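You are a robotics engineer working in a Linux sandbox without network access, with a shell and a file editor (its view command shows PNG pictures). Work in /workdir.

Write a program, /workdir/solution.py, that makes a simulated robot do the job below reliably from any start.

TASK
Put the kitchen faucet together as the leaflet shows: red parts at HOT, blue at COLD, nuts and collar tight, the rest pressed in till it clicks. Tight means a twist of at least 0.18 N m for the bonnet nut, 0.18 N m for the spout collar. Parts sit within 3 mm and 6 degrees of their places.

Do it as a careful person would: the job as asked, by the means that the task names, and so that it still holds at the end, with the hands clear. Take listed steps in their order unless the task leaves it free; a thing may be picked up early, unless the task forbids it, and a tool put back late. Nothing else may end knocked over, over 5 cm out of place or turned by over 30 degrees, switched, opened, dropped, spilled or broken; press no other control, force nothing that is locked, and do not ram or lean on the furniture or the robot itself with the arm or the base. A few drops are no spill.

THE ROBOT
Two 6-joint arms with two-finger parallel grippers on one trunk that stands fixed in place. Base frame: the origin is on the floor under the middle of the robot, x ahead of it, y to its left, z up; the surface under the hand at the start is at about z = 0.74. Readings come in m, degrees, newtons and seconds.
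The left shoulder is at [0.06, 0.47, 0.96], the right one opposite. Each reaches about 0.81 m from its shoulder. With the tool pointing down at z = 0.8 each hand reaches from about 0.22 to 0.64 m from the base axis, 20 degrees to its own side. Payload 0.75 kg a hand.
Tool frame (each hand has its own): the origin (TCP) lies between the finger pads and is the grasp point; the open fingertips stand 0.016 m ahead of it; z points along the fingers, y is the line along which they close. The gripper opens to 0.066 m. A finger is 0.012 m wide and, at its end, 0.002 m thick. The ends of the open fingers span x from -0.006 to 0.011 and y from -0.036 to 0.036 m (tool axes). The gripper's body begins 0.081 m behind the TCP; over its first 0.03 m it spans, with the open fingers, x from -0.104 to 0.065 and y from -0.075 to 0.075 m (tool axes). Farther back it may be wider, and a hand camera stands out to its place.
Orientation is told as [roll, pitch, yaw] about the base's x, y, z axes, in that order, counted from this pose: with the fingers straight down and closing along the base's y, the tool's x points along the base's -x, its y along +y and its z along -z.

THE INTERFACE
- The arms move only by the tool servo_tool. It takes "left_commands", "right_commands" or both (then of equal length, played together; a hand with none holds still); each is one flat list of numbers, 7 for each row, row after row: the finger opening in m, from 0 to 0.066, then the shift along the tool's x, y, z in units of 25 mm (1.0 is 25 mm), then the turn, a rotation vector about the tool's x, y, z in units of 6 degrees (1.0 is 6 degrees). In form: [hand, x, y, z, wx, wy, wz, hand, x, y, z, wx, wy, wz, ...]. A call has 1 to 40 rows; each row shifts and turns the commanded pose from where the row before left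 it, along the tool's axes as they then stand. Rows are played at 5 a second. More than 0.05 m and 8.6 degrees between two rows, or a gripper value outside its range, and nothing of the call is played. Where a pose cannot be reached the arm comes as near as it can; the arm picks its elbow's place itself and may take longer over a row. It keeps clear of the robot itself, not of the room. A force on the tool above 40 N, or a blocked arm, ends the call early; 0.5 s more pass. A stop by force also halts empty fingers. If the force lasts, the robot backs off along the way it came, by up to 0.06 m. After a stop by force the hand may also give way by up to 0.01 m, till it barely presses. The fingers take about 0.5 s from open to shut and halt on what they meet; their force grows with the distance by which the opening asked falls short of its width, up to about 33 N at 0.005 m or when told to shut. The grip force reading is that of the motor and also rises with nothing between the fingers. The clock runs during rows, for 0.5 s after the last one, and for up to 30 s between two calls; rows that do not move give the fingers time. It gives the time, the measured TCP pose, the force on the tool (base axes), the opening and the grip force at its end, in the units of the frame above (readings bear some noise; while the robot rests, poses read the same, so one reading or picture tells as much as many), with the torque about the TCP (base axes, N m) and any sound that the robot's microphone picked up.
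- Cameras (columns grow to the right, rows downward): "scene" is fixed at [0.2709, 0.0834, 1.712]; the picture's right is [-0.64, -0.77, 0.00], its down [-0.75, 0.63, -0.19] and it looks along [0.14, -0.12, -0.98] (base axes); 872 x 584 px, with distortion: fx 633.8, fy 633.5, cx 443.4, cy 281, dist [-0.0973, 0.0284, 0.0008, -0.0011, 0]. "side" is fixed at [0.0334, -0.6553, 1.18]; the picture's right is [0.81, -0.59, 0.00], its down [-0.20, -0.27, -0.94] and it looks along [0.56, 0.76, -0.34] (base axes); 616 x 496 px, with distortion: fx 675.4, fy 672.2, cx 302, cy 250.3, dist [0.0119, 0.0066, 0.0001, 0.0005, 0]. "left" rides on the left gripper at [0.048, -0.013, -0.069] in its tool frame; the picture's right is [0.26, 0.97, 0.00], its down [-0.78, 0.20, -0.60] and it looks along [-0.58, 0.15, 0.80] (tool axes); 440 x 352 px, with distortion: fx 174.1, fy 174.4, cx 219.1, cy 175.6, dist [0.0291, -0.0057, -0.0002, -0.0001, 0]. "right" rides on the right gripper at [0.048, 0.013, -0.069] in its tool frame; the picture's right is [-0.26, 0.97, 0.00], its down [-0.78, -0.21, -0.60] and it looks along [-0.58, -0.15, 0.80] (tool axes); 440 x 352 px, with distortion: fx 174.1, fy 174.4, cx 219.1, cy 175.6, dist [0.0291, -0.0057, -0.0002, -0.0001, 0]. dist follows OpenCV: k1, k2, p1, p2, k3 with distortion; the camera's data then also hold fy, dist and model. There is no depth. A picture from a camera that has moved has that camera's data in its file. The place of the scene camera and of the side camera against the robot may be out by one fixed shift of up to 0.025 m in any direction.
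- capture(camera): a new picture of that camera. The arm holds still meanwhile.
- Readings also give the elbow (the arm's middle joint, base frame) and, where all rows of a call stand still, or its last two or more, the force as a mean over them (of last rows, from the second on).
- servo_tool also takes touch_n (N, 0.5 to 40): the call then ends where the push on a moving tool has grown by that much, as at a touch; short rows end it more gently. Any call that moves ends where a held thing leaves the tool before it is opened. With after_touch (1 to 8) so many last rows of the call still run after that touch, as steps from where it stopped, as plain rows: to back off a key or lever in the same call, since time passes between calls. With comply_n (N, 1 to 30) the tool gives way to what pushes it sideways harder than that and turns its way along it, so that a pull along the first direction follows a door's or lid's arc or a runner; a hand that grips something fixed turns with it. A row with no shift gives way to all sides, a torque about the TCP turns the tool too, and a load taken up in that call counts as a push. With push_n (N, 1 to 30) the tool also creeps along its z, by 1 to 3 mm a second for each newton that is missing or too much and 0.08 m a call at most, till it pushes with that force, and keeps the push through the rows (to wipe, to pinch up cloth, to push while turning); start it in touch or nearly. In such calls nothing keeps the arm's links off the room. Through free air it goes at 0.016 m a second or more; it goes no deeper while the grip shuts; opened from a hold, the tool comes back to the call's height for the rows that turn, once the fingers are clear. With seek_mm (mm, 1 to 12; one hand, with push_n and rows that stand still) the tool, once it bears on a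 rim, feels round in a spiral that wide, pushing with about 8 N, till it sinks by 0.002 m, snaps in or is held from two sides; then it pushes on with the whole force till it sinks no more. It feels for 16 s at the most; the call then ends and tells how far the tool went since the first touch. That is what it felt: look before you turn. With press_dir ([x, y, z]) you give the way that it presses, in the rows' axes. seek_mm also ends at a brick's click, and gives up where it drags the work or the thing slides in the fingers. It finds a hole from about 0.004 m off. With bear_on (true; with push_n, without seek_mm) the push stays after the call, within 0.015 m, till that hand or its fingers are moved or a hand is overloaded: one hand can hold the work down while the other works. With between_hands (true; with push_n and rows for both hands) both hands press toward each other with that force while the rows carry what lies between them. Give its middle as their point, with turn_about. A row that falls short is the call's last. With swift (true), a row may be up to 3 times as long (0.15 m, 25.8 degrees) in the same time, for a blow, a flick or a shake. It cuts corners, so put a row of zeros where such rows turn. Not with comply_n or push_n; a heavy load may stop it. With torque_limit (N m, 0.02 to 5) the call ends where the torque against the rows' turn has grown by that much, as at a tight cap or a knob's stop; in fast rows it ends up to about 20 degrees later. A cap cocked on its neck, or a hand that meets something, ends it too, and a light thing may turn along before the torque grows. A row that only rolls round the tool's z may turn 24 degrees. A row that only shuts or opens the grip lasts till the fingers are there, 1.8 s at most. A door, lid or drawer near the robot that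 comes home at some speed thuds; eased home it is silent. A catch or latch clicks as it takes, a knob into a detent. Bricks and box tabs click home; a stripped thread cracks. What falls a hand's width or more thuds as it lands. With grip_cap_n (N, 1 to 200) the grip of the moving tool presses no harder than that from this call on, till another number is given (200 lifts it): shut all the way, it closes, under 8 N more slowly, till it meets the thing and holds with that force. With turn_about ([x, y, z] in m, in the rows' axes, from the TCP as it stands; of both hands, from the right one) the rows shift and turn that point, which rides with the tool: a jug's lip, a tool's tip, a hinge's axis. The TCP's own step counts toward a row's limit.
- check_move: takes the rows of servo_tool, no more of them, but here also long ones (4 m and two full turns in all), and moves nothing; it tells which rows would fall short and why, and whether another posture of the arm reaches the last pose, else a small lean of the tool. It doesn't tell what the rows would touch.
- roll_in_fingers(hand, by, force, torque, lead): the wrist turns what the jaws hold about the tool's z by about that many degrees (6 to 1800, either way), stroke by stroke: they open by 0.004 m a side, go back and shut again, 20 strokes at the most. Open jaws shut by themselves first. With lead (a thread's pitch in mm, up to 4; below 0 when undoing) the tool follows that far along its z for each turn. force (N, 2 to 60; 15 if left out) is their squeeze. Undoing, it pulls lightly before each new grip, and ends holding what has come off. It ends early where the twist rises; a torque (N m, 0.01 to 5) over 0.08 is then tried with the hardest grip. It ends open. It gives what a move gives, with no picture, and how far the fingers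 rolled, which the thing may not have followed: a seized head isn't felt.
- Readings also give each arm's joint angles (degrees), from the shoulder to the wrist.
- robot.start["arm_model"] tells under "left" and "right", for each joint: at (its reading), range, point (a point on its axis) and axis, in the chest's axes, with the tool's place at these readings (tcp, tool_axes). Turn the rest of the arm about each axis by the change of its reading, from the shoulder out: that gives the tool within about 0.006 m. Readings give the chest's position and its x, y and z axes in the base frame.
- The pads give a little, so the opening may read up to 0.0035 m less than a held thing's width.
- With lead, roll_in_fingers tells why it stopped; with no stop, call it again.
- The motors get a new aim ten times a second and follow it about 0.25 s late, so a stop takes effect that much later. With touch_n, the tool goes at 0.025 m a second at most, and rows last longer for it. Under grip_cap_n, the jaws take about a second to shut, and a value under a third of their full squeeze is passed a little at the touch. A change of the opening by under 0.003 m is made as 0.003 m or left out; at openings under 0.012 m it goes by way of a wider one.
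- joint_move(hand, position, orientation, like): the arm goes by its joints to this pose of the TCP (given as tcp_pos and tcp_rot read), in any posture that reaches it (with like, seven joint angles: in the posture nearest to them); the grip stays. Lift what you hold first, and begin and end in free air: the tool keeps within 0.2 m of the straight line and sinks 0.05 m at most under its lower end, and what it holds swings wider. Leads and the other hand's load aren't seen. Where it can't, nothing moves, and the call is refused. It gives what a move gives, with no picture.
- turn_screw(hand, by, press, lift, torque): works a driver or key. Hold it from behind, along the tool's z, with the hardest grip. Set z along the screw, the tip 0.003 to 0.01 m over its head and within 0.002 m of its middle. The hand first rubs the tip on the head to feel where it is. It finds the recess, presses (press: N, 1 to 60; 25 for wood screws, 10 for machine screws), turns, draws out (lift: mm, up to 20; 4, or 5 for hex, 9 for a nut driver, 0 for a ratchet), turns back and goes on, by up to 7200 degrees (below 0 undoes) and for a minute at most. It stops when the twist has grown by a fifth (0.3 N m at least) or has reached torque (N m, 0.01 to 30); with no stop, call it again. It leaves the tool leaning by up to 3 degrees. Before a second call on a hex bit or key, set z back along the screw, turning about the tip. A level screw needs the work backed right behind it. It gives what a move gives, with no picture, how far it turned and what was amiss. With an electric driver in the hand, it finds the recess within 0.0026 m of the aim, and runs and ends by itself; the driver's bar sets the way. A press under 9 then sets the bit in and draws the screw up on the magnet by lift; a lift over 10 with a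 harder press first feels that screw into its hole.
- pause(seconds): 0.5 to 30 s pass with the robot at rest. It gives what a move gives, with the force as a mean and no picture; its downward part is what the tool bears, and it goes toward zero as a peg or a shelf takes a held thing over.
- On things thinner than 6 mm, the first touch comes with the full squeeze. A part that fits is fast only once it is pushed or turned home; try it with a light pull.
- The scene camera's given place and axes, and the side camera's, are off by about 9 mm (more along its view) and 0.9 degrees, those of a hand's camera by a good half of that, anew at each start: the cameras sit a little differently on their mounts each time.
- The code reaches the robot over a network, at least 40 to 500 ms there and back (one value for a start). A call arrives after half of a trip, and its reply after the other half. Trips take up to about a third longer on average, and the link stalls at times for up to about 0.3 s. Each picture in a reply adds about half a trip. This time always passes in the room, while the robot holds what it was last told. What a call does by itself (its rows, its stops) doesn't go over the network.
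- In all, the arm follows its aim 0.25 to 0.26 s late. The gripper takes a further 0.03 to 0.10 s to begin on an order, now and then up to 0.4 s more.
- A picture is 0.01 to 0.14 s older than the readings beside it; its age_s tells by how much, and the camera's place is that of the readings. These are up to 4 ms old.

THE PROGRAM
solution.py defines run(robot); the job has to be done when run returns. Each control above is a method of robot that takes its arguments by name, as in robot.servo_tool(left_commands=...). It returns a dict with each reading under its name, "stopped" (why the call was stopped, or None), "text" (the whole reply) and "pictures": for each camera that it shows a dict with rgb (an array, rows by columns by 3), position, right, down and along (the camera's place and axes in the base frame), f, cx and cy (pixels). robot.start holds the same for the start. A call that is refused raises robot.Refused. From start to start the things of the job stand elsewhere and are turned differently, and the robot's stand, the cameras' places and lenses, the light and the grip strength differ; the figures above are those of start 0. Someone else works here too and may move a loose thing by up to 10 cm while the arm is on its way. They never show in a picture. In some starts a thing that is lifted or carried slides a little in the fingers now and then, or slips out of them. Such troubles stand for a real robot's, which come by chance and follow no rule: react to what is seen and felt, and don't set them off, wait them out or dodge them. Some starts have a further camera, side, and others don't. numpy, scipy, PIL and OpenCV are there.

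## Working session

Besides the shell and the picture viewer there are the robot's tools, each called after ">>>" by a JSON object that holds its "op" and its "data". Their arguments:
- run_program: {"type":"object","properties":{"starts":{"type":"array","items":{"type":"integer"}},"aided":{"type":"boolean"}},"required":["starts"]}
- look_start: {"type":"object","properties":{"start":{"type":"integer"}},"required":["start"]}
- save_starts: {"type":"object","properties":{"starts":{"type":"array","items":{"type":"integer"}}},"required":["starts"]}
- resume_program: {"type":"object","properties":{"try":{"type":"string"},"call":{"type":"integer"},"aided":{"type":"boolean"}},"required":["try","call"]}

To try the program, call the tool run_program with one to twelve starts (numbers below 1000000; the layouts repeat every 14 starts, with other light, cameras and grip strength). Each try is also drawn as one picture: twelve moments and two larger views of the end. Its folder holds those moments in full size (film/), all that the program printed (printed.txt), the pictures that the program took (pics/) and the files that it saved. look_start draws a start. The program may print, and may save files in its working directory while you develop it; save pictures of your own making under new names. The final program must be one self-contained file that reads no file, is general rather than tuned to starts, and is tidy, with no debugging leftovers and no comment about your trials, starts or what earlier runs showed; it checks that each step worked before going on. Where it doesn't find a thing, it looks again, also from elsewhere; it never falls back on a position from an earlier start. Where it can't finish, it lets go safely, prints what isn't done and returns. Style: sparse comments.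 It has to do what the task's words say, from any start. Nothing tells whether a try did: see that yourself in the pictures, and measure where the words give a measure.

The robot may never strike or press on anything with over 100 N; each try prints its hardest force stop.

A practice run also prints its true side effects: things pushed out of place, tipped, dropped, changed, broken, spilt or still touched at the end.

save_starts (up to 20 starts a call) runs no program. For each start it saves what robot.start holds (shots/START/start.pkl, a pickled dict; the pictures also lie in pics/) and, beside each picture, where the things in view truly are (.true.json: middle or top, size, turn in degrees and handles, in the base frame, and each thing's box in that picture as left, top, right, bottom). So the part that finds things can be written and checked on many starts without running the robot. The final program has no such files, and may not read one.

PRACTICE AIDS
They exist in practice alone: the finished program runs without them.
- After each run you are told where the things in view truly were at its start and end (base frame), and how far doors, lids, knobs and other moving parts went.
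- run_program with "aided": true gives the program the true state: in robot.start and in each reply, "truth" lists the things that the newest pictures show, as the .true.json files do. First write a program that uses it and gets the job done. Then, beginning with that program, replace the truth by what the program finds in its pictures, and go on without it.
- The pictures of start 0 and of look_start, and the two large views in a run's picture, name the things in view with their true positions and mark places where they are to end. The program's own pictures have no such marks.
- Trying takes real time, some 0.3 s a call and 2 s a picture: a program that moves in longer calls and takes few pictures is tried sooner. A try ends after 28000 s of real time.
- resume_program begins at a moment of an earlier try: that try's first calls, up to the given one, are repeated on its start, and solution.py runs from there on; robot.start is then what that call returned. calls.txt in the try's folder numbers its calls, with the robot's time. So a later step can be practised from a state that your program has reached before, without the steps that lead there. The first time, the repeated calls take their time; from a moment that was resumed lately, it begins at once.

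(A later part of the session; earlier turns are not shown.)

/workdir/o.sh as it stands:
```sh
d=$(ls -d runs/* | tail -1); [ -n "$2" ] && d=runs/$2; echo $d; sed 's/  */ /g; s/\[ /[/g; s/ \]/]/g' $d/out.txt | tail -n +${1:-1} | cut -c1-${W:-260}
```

>>> {"op": "run_program", "data": {"starts": [63,64,65,66,67,68,69,70,71,72,73,74], "aided": true}}

```text
start 63: the program ran to its end; ended at 1528 s after 918 calls; force stops 0; side effects: none; picture: runs/032_start63/film.png
truly, at the start (base frame, m): red valve cartridge middle [0.416, 0.275, 0.772], turned -102.0 degrees; blue valve cartridge middle [0.47, 0.264, 0.772], turned -102.0 degrees; spout bushing middle [0.399, -0.24, 0.778], turned -97.0 degrees; bonnet nut middle [0.396, 0.153, 0.749], turned -125.0 degrees; bonnet nut middle [0.39, 0.073, 0.749], turned -67.0 degrees; cross handle middle [0.378, -0.045, 0.756], turned -78.0 degrees; cross handle middle [0.307, -0.146, 0.756], turned -65.0 degrees; red index button middle [0.519, 0.254, 0.76], turned -102.0 degrees; blue index button middle [0.563, 0.245, 0.76], turned -102.0 degrees; spout collar middle [0.297, -0.029, 0.752], turned -119.0 degrees; gooseneck spout middle [0.497, -0.218, 0.852], turned -97.0 degrees; cartridge board middle [0.487, 0.26, 0.749], turned -102.0 degrees; spout board middle [0.477, -0.234, 0.762], turned -97.0 degrees
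truly, at the end (base frame, m): red valve cartridge middle [0.51, 0.101, 0.838], turned -105.0 degrees; blue valve cartridge middle [0.51, -0.102, 0.838], turned -151.0 degrees; spout bushing middle [0.51, 0.0, 0.829], turned -128.0 degrees; bonnet nut middle [0.51, 0.102, 0.834], turned -105.0 degrees; bonnet nut middle [0.51, -0.102, 0.834], turned -148.0 degrees; cross handle middle [0.51, 0.102, 0.866], turned -88.0 degrees; cross handle middle [0.51, -0.102, 0.866], turned -90.0 degrees; red index button middle [0.51, 0.102, 0.885], turned -117.0 degrees; blue index button middle [0.51, -0.102, 0.885], turned -162.0 degrees; spout collar middle [0.51, 0.0, 0.837], turned -124.0 degrees; gooseneck spout middle [0.455, 0.0, 0.918], turned -89.0 degrees; spout board middle [0.475, -0.235, 0.762], turned -97.0 degrees; cartridge board middle [0.487, 0.262, 0.749], turned -102.0 degrees
cross handle: the cross handle isn't in its place
cross handle: the cross handle is out of reach
blue button: the blue button isn't in its place
done 11

start 64: the program ran to its end; ended at 1431 s after 847 calls; force stops 0; side effects: none; picture: runs/032_start64/film.png
truly, at the start (base frame, m): red valve cartridge middle [0.415, 0.28, 0.772], turned -89.0 degrees; blue valve cartridge middle [0.47, 0.281, 0.772], turned -89.0 degrees; spout bushing middle [0.345, -0.274, 0.778], turned -92.0 degrees; bonnet nut middle [0.349, 0.188, 0.749], turned -97.0 degrees; bonnet nut middle [0.29, 0.046, 0.749], turned -72.0 degrees; cross handle middle [0.416, 0.013, 0.756], turned -73.0 degrees; cross handle middle [0.307, -0.061, 0.756], turned -65.0 degrees; red index button middle [0.52, 0.282, 0.76], turned -89.0 degrees; blue index button middle [0.565,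 0.283, 0.76], turned -89.0 degrees; spout collar middle [0.395, 0.119, 0.752], turned -66.0 degrees; gooseneck spout middle [0.441, -0.243, 0.852], turned -92.0 degrees; spout board middle [0.422, -0.26, 0.762], turned -92.0 degrees; cartridge board middle [0.487, 0.281, 0.749], turned -89.0 degrees
truly, at the end (base frame, m): red valve cartridge middle [0.51, 0.102, 0.838], turned -104.0 degrees; blue valve cartridge middle [0.51, -0.102, 0.838], turned -121.0 degrees; spout bushing middle [0.51, 0.0, 0.829], turned -145.0 degrees; bonnet nut middle [0.51, 0.102, 0.834], turned -106.0 degrees; bonnet nut middle [0.51, -0.102, 0.834], turned -104.0 degrees; cross handle middle [0.51, 0.102, 0.866], turned 2.0 degrees; cross handle middle [0.51, -0.102, 0.866], turned -89.0 degrees; red index button middle [0.51, 0.102, 0.885], turned -150.0 degrees; blue index button middle [0.51, -0.102, 0.885], turned -106.0 degrees; spout collar middle [0.51, 0.0, 0.837], turned -85.0 degrees; gooseneck spout middle [0.455, 0.0, 0.918], turned -90.0 degrees; spout board middle [0.418, -0.262, 0.762], turned -92.0 degrees; cartridge board middle [0.486, 0.283, 0.749], turned -90.0 degrees
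done 11

start 65: the program ran to its end; ended at 1480 s after 904 calls; force stops 2, the hardest at 40 N; side effects: none; picture: runs/032_start65/film.png
truly, at the start (base frame, m): red valve cartridge middle [0.416, 0.257, 0.772], turned -92.0 degrees; blue valve cartridge middle [0.471, 0.255, 0.772], turned -92.0 degrees; spout bushing middle [0.4, -0.236, 0.778], turned -85.0 degrees; bonnet nut middle [0.427, 0.128, 0.749], turned -73.0 degrees; bonnet nut middle [0.337, 0.136, 0.749], turned -77.0 degrees; cross handle middle [0.342, -0.071, 0.756], turned -118.0 degrees; cross handle middle [0.3, -0.219, 0.756], turned -69.0 degrees; red index button middle [0.52, 0.252, 0.76], turned -92.0 degrees; blue index button middle [0.565, 0.25, 0.76], turned -92.0 degrees; spout collar middle [0.405, 0.016, 0.752], turned -69.0 degrees; gooseneck spout middle [0.491, -0.194, 0.852], turned -85.0 degrees; cartridge board middle [0.488, 0.254, 0.749], turned -92.0 degrees; spout board middle [0.474, -0.213, 0.762], turned -85.0 degrees
truly, at the end (base frame, m): red valve cartridge middle [0.51, 0.102, 0.838], turned -107.0 degrees; blue valve cartridge middle [0.51, -0.102, 0.838], turned 162.0 degrees; spout bushing middle [0.51, 0.0, 0.829], turned -28.0 degrees; bonnet nut middle [0.51, -0.102, 0.834], turned 142.0 degrees; bonnet nut middle [0.51, 0.101, 0.834], turned -70.0 degrees; cross handle middle [0.51, 0.101, 0.866], turned -91.0 degrees; cross handle middle [0.51, -0.102, 0.866], turned -91.0 degrees; red index button middle [0.51, 0.101, 0.885], turned -120.0 degrees; blue index button middle [0.51, -0.102, 0.885], turned -108.0 degrees; spout collar middle [0.51, 0.0, 0.837], turned -84.0 degrees; gooseneck spout middle [0.455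, -0.001, 0.918], turned -89.0 degrees; spout board middle [0.474, -0.216, 0.762], turned -86.0 degrees; cartridge board middle [0.486, 0.256, 0.749], turned -92.0 degrees
spout collar: stopped in row 3 (left hand): the force on the tool passed its limit at 40 N (the readings are from after the stop); the commanded pose is now the measured one
spout collar: stopped in row 3 (right hand): the force on the tool passed its limit at 40 N (the readings are from after the stop); the commanded pose is now the measured one
done 11

start 66: the program ran to its end; ended at 1632 s after 885 calls; force stops 0; side effects: none; picture: runs/032_start66/film.png
truly, at the start (base frame, m): red valve cartridge middle [0.432, 0.237, 0.772], turned -83.0 degrees; blue valve cartridge middle [0.486, 0.244, 0.772], turned -83.0 degrees; spout bushing middle [0.453, -0.255, 0.778], turned -88.0 degrees; bonnet nut middle [0.326, 0.236, 0.749], turned -86.0 degrees; bonnet nut middle [0.32, 0.078, 0.749], turned -104.0 degrees; cross handle middle [0.392, -0.086, 0.756], turned -108.0 degrees; cross handle middle [0.316, -0.23, 0.756], turned -106.0 degrees; red index button middle [0.536, 0.25, 0.76], turned -83.0 degrees; blue index button middle [0.58, 0.256, 0.76], turned -83.0 degrees; spout collar middle [0.418, 0.1, 0.752], turned -91.0 degrees; gooseneck spout middle [0.546, -0.217, 0.852], turned -88.0 degrees; cartridge board middle [0.503, 0.246, 0.749], turned -83.0 degrees; spout board middle [0.529, -0.236, 0.762], turned -88.0 degrees; faucet leaflet middle [0.726, 0.048, 0.873], turned -90.0 degrees
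truly, at the end (base frame, m): red valve cartridge middle [0.51, 0.101, 0.838], turned -96.0 degrees; blue valve cartridge middle [0.51, -0.102, 0.838], turned -124.0 degrees; spout bushing middle [0.51, 0.0, 0.829], turned -135.0 degrees; bonnet nut middle [0.51, 0.102, 0.834], turned -88.0 degrees; bonnet nut middle [0.51, -0.102, 0.834], turned -158.0 degrees; cross handle middle [0.51, 0.102, 0.866], turned 2.0 degrees; cross handle middle [0.51, -0.102, 0.866], turned -91.0 degrees; red index button middle [0.51, 0.102, 0.885], turned -96.0 degrees; blue index button middle [0.51, -0.102, 0.885], turned -145.0 degrees; spout collar middle [0.51, 0.0, 0.837], turned -127.0 degrees; gooseneck spout middle [0.455, 0.0, 0.918], turned -90.0 degrees; cartridge board middle [0.5, 0.246, 0.749], turned -82.0 degrees; spout board middle [0.527, -0.236, 0.762], turned -88.0 degrees
spout collar: the spout collar isn't in its place
done 11

start 67: the program ran to its end; ended at 1632 s after 874 calls; force stops 0; side effects: none; picture: runs/032_start67/film.png
truly, at the start (base frame, m): red valve cartridge middle [0.4, 0.24, 0.772], turned -93.0 degrees; blue valve cartridge middle [0.455, 0.238, 0.772], turned -93.0 degrees; spout bushing middle [0.353, -0.278, 0.778], turned -88.0 degrees; bonnet nut middle [0.414, 0.085, 0.749], turned -97.0 degrees; bonnet nut middle [0.307, 0.006, 0.749], turned -70.0 degrees; cross handle middle [0.407, -0.078, 0.756], turned -75.0 degrees; cross handle middle [0.316, -0.15, 0.756], turned -89.0 degrees; red index button middle [0.505, 0.235, 0.76], turned -93.0 degrees; blue index button middle [0.55, 0.233, 0.76], turned -93.0 degrees; spout collar middle [0.41, 0.02, 0.752], turned -56.0 degrees; gooseneck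 spout middle [0.446, -0.241, 0.852], turned -88.0 degrees; cartridge board middle [0.473, 0.237, 0.749], turned -93.0 degrees; spout board middle [0.428, -0.259, 0.762], turned -88.0 degrees; faucet leaflet middle [0.719, 0.031, 0.873], turned -94.0 degrees
truly, at the end (base frame, m): red valve cartridge middle [0.51, 0.102, 0.838], turned -109.0 degrees; blue valve cartridge middle [0.51, -0.102, 0.838], turned -139.0 degrees; spout bushing middle [0.51, 0.0, 0.829], turned -148.0 degrees; bonnet nut middle [0.51, 0.101, 0.834], turned -151.0 degrees; bonnet nut middle [0.51, -0.102, 0.834], turned -102.0 degrees; cross handle middle [0.51, 0.101, 0.866], turned 91.0 degrees; cross handle middle [0.51, -0.102, 0.866], turned -91.0 degrees; red index button middle [0.51, 0.101, 0.885], turned -122.0 degrees; blue index button middle [0.51, -0.102, 0.885], turned -119.0 degrees; spout collar middle [0.51, 0.0, 0.837], turned -76.0 degrees; gooseneck spout middle [0.455, -0.001, 0.918], turned -89.0 degrees; spout board middle [0.424, -0.261, 0.762], turned -89.0 degrees; cartridge board middle [0.471, 0.24, 0.749], turned -93.0 degrees
done 11

start 68: the program ran to its end; ended at 1780 s after 1095 calls; force stops 0; side effects: none; picture: runs/032_start68/film.png
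truly, at the start (base frame, m): red valve cartridge middle [0.406, 0.237, 0.772], turned -94.0 degrees; blue valve cartridge middle [0.461, 0.233, 0.772], turned -94.0 degrees; spout bushing middle [0.438, -0.242, 0.778], turned -85.0 degrees; bonnet nut middle [0.408, 0.13, 0.749], turned -92.0 degrees; bonnet nut middle [0.308, 0.009, 0.749], turned -58.0 degrees; cross handle middle [0.332, -0.084, 0.756], turned -102.0 degrees; cross handle middle [0.358, -0.189, 0.756], turned -73.0 degrees; red index button middle [0.511, 0.23, 0.76], turned -94.0 degrees; blue index button middle [0.556, 0.226, 0.76], turned -94.0 degrees; spout collar middle [0.409, -0.024, 0.752], turned -101.0 degrees; gooseneck spout middle [0.529, -0.2, 0.852], turned -85.0 degrees; spout board middle [0.512, -0.219, 0.762], turned -85.0 degrees; cartridge board middle [0.478, 0.232, 0.749], turned -94.0 degrees; faucet leaflet middle [0.727, 0.092, 0.873], turned -85.0 degrees
truly, at the end (base frame, m): red valve cartridge middle [0.51, 0.102, 0.838], turned -109.0 degrees; blue valve cartridge middle [0.51, -0.102, 0.838], turned 177.0 degrees; spout bushing middle [0.51, 0.0, 0.829], turned -132.0 degrees; bonnet nut middle [0.51, 0.102, 0.834], turned -115.0 degrees; bonnet nut middle [0.51, -0.102, 0.834], turned -153.0 degrees; cross handle middle [0.51, 0.102, 0.866], turned -90.0 degrees; cross handle middle [0.51, -0.102, 0.866], turned -90.0 degrees; red index button middle [0.51, 0.102, 0.885], turned -110.0 degrees; blue index button middle [0.51, -0.102, 0.885], turned -135.0 degrees; spout collar middle [0.51, 0.0, 0.837], turned -122.0 degrees; gooseneck spout middle [0.455, 0.0, 0.918], turned -90.0 degrees; cartridge board middle [0.477, 0.235, 0.749], turned -94.0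 degrees; spout board middle [0.51, -0.221, 0.762], turned -85.0 degrees
bonnet nut: the bonnet nut isn't in its place
done 11

start 69: the program ran to its end; ended at 1480 s after 894 calls; force stops 1, the hardest at 40 N; side effects: none; picture: runs/032_start69/film.png
truly, at the start (base frame, m): red valve cartridge middle [0.351, 0.281, 0.772], turned -91.0 degrees; blue valve cartridge middle [0.406, 0.28, 0.772], turned -91.0 degrees; spout bushing middle [0.453, -0.275, 0.778], turned -79.0 degrees; bonnet nut middle [0.394, 0.17, 0.749], turned -111.0 degrees; bonnet nut middle [0.417, 0.021, 0.749], turned -85.0 degrees; cross handle middle [0.396, -0.088, 0.756], turned -85.0 degrees; cross handle middle [0.371, -0.169, 0.756], turned -102.0 degrees; red index button middle [0.456, 0.279, 0.76], turned -91.0 degrees; blue index button middle [0.501, 0.278, 0.76], turned -91.0 degrees; spout collar middle [0.332, 0.036, 0.752], turned -81.0 degrees; gooseneck spout middle [0.54, -0.224, 0.852], turned -79.0 degrees; cartridge board middle [0.424, 0.28, 0.749], turned -91.0 degrees; spout board middle [0.525, -0.246, 0.762], turned -79.0 degrees; faucet leaflet middle [0.763, 0.056, 0.873], turned -108.0 degrees
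truly, at the end (base frame, m): red valve cartridge middle [0.51, 0.102, 0.838], turned -107.0 degrees; blue valve cartridge middle [0.51, -0.102, 0.838], turned -137.0 degrees; spout bushing middle [0.509, 0.0, 0.829], turned -34.0 degrees; bonnet nut middle [0.51, 0.101, 0.834], turned -113.0 degrees; bonnet nut middle [0.51, -0.102, 0.834], turned -64.0 degrees; cross handle middle [0.51, 0.101, 0.866], turned -89.0 degrees; cross handle middle [0.51, -0.102, 0.866], turned -91.0 degrees; red index button middle [0.51, 0.101, 0.885], turned -107.0 degrees; blue index button middle [0.51, -0.102, 0.885], turned -151.0 degrees; spout collar middle [0.51, 0.0, 0.837], turned -115.0 degrees; gooseneck spout middle [0.455, 0.0, 0.918], turned -90.0 degrees; cartridge board middle [0.423, 0.282, 0.749], turned -92.0 degrees; spout board middle [0.517, -0.249, 0.762], turned -81.0 degrees
done 11

start 70: the program ran to its end; ended at 1414 s after 844 calls; force stops 0; side effects: none; picture: runs/032_start70/film.png
truly, at the start (base frame, m): red valve cartridge middle [0.429, 0.197, 0.772], turned -62.0 degrees; blue valve cartridge middle [0.478, 0.223, 0.772], turned -62.0 degrees; spout bushing middle [0.423, -0.247, 0.778], turned -91.0 degrees; bonnet nut middle [0.29, 0.197, 0.749], turned -89.0 degrees; bonnet nut middle [0.347, 0.052, 0.749], turned -88.0 degrees; cross handle middle [0.415, 0.003, 0.756], turned -98.0 degrees; cross handle middle [0.362, -0.123, 0.756], turned -56.0 degrees; red index button middle [0.522, 0.247, 0.76], turned -62.0 degrees; blue index button middle [0.562, 0.268, 0.76], turned -62.0 degrees; spout collar middle [0.289, -0.029, 0.752], turned -75.0 degrees; gooseneck spout middle [0.518, -0.215, 0.852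], turned -91.0 degrees; cartridge board middle [0.493, 0.232, 0.749], turned -62.0 degrees; spout board middle [0.499, -0.232, 0.762], turned -91.0 degrees
truly, at the end (base frame, m): red valve cartridge middle [0.51, 0.102, 0.838], turned -76.0 degrees; blue valve cartridge middle [0.509, -0.102, 0.838], turned -139.0 degrees; spout bushing middle [0.51, 0.0, 0.829], turned -121.0 degrees; bonnet nut middle [0.51, 0.102, 0.834], turned -94.0 degrees; bonnet nut middle [0.51, -0.102, 0.834], turned -147.0 degrees; cross handle middle [0.51, 0.102, 0.866], turned 2.0 degrees; cross handle middle [0.51, -0.102, 0.866], turned -91.0 degrees; red index button middle [0.51, 0.102, 0.885], turned -77.0 degrees; blue index button middle [0.51, -0.102, 0.885], turned -105.0 degrees; spout collar middle [0.51, 0.0, 0.837], turned -34.0 degrees; gooseneck spout middle [0.455, 0.0, 0.918], turned -90.0 degrees; spout board middle [0.495, -0.236, 0.762], turned -90.0 degrees; cartridge board middle [0.492, 0.231, 0.749], turned -62.0 degrees
done 11

start 71: the program ran to its end; ended at 1381 s after 823 calls; force stops 0; side effects: none; picture: runs/032_start71/film.png
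truly, at the start (base frame, m): red valve cartridge middle [0.406, 0.26, 0.772], turned -98.0 degrees; blue valve cartridge middle [0.46, 0.252, 0.772], turned -98.0 degrees; spout bushing middle [0.406, -0.261, 0.778], turned -86.0 degrees; bonnet nut middle [0.423, 0.142, 0.749], turned -104.0 degrees; bonnet nut middle [0.35, 0.131, 0.749], turned -80.0 degrees; cross handle middle [0.34, -0.067, 0.756], turned -70.0 degrees; cross handle middle [0.332, -0.157, 0.756], turned -89.0 degrees; red index button middle [0.51, 0.245, 0.76], turned -98.0 degrees; blue index button middle [0.554, 0.239, 0.76], turned -98.0 degrees; spout collar middle [0.331, 0.022, 0.752], turned -85.0 degrees; gooseneck spout middle [0.498, -0.221, 0.852], turned -86.0 degrees; spout board middle [0.48, -0.24, 0.762], turned -86.0 degrees; cartridge board middle [0.477, 0.25, 0.749], turned -98.0 degrees
truly, at the end (base frame, m): red valve cartridge middle [0.51, 0.102, 0.838], turned -115.0 degrees; blue valve cartridge middle [0.51, -0.102, 0.838], turned -177.0 degrees; spout bushing middle [0.51, 0.0, 0.829], turned -133.0 degrees; bonnet nut middle [0.51, 0.102, 0.834], turned -137.0 degrees; bonnet nut middle [0.51, -0.102, 0.834], turned -130.0 degrees; cross handle middle [0.51, 0.102, 0.866], turned -93.0 degrees; cross handle middle [0.51, -0.102, 0.866], turned -91.0 degrees; red index button middle [0.51, 0.102, 0.885], turned -113.0 degrees; blue index button middle [0.51, -0.102, 0.885], turned -126.0 degrees; spout collar middle [0.51, 0.0, 0.837], turned -99.0 degrees; gooseneck spout middle [0.455, 0.0, 0.918], turned -90.0 degrees; spout board middle [0.479, -0.241, 0.762], turned -86.0 degrees; cartridge board middle [0.477, 0.25, 0.749], turned -98.0 degrees
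cross handle: the cross handle isn't in its place
done 11

start 72: the program ran to its end; ended at 1901 s after 1039 calls; force stops 0; side effects: none; picture: runs/032_start72/film.png
truly, at the start (base frame, m): red valve cartridge middle [0.42, 0.249, 0.772], turned -89.0 degrees; blue valve cartridge middle [0.475, 0.25, 0.772], turned -89.0 degrees; spout bushing middle [0.426, -0.229, 0.778], turned -97.0 degrees; bonnet nut middle [0.338, 0.261, 0.749], turned -81.0 degrees; bonnet nut middle [0.293, 0.108, 0.749], turned -53.0 degrees; cross handle middle [0.384, -0.084, 0.756], turned -116.0 degrees; cross handle middle [0.343, -0.204, 0.756], turned -58.0 degrees; red index button middle [0.524, 0.251, 0.76], turned -89.0 degrees; blue index button middle [0.569, 0.252, 0.76], turned -89.0 degrees; spout collar middle [0.319, 0.038, 0.752], turned -105.0 degrees; gooseneck spout middle [0.524, -0.207, 0.852], turned -97.0 degrees; spout board middle [0.504, -0.223, 0.762], turned -97.0 degrees; cartridge board middle [0.492, 0.251, 0.749], turned -89.0 degrees
truly, at the end (base frame, m): red valve cartridge middle [0.51, 0.102, 0.838], turned -95.0 degrees; blue valve cartridge middle [0.51, -0.101, 0.838], turned 177.0 degrees; spout bushing middle [0.51, 0.0, 0.829], turned -134.0 degrees; bonnet nut middle [0.51, 0.101, 0.834], turned -102.0 degrees; bonnet nut middle [0.51, -0.102, 0.834], turned -116.0 degrees; cross handle middle [0.51, 0.101, 0.866], turned -2.0 degrees; cross handle middle [0.51, -0.102, 0.866], turned -91.0 degrees; red index button middle [0.51, 0.101, 0.885], turned -104.0 degrees; blue index button middle [0.51, -0.102, 0.885], turned -165.0 degrees; spout collar middle [0.51, 0.0, 0.837], turned -162.0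 degrees; gooseneck spout middle [0.455, -0.001, 0.918], turned -89.0 degrees; cartridge board middle [0.493, 0.251, 0.749], turned -90.0 degrees; spout board middle [0.501, -0.224, 0.762], turned -98.0 degrees
spout collar: the spout collar isn't in its place
done 11

start 73: the program ran to its end; ended at 1493 s after 875 calls; force stops 0; side effects: none; picture: runs/032_start73/film.png
truly, at the start (base frame, m): red valve cartridge middle [0.41, 0.219, 0.772], turned -72.0 degrees; blue valve cartridge middle [0.462, 0.237, 0.772], turned -72.0 degrees; spout bushing middle [0.404, -0.241, 0.778], turned -82.0 degrees; bonnet nut middle [0.325, 0.196, 0.749], turned -73.0 degrees; bonnet nut middle [0.409, 0.023, 0.749], turned -86.0 degrees; cross handle middle [0.304, -0.079, 0.756], turned -53.0 degrees; cross handle middle [0.314, -0.226, 0.756], turned -61.0 degrees; red index button middle [0.509, 0.252, 0.76], turned -72.0 degrees; blue index button middle [0.552, 0.266, 0.76], turned -72.0 degrees; spout collar middle [0.419, 0.088, 0.752], turned -67.0 degrees; gooseneck spout middle [0.493, -0.195, 0.852], turned -82.0 degrees; spout board middle [0.477, -0.215, 0.762], turned -82.0 degrees; cartridge board middle [0.478, 0.242, 0.749], turned -72.0 degrees
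truly, at the end (base frame, m): red valve cartridge middle [0.51, 0.102, 0.838], turned -89.0 degrees; blue valve cartridge middle [0.51, -0.102, 0.838], turned -177.0 degrees; spout bushing middle [0.51, 0.0, 0.829], turned -132.0 degrees; bonnet nut middle [0.51, 0.101, 0.834], turned -71.0 degrees; bonnet nut middle [0.51, -0.102, 0.834], turned -130.0 degrees; cross handle middle [0.51, 0.101, 0.866], turned -3.0 degrees; cross handle middle [0.51, -0.102, 0.866], turned -90.0 degrees; red index button middle [0.51, 0.101, 0.885], turned -88.0 degrees; blue index button middle [0.51, -0.102, 0.885], turned -118.0 degrees; spout collar middle [0.51, 0.0, 0.837], turned -108.0 degrees; gooseneck spout middle [0.455, -0.001, 0.918], turned -90.0 degrees; spout board middle [0.475, -0.217, 0.762], turned -83.0 degrees; cartridge board middle [0.478, 0.243, 0.749], turned -72.0 degrees
done 11

start 74: the program ran to its end; ended at 1837 s after 1055 calls; force stops 0; side effects: none; picture: runs/032_start74/film.png
truly, at the start (base frame, m): red valve cartridge middle [0.427, 0.263, 0.772], turned -92.0 degrees; blue valve cartridge middle [0.482, 0.261, 0.772], turned -92.0 degrees; spout bushing middle [0.4, -0.285, 0.778], turned -77.0 degrees; bonnet nut middle [0.355, 0.243, 0.749], turned -87.0 degrees; bonnet nut middle [0.275, 0.026, 0.749], turned -88.0 degrees; cross handle middle [0.384, -0.053, 0.756], turned -113.0 degrees; cross handle middle [0.319, -0.234, 0.756], turned -56.0 degrees; red index button middle [0.532, 0.259, 0.76], turned -92.0 degrees; blue index button middle [0.576, 0.257, 0.76], turned -92.0 degrees; spout collar middle [0.421, 0.155, 0.752], turned -89.0 degrees; gooseneck spout middle [0.485, -0.231, 0.852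], turned -77.0 degrees; spout board middle [0.471, -0.253, 0.762], turned -77.0 degrees; cartridge board middle [0.499, 0.26, 0.749], turned -92.0 degrees
truly, at the end (base frame, m): red valve cartridge middle [0.51, 0.102, 0.838], turned -108.0 degrees; blue valve cartridge middle [0.51, -0.101, 0.838], turned -148.0 degrees; spout bushing middle [0.51, 0.0, 0.829], turned -135.0 degrees; bonnet nut middle [0.51, 0.101, 0.834], turned -105.0 degrees; bonnet nut middle [0.51, -0.102, 0.834], turned -121.0 degrees; cross handle middle [0.51, 0.101, 0.866], turned -179.0 degrees; cross handle middle [0.51, -0.102, 0.866], turned -92.0 degrees; red index button middle [0.51, 0.101, 0.885], turned -122.0 degrees; blue index button middle [0.51, -0.102, 0.885], turned -120.0 degrees; spout collar middle [0.51, 0.0, 0.837], turned -135.0 degrees; gooseneck spout middle [0.455, 0.0, 0.918], turned -90.0 degrees; spout board middle [0.47, -0.255, 0.762], turned -77.0 degrees; cartridge board middle [0.497, 0.26, 0.749], turned -92.0 degrees
blue button: the blue button isn't home
blue button: the blue button isn't home
done 11
```

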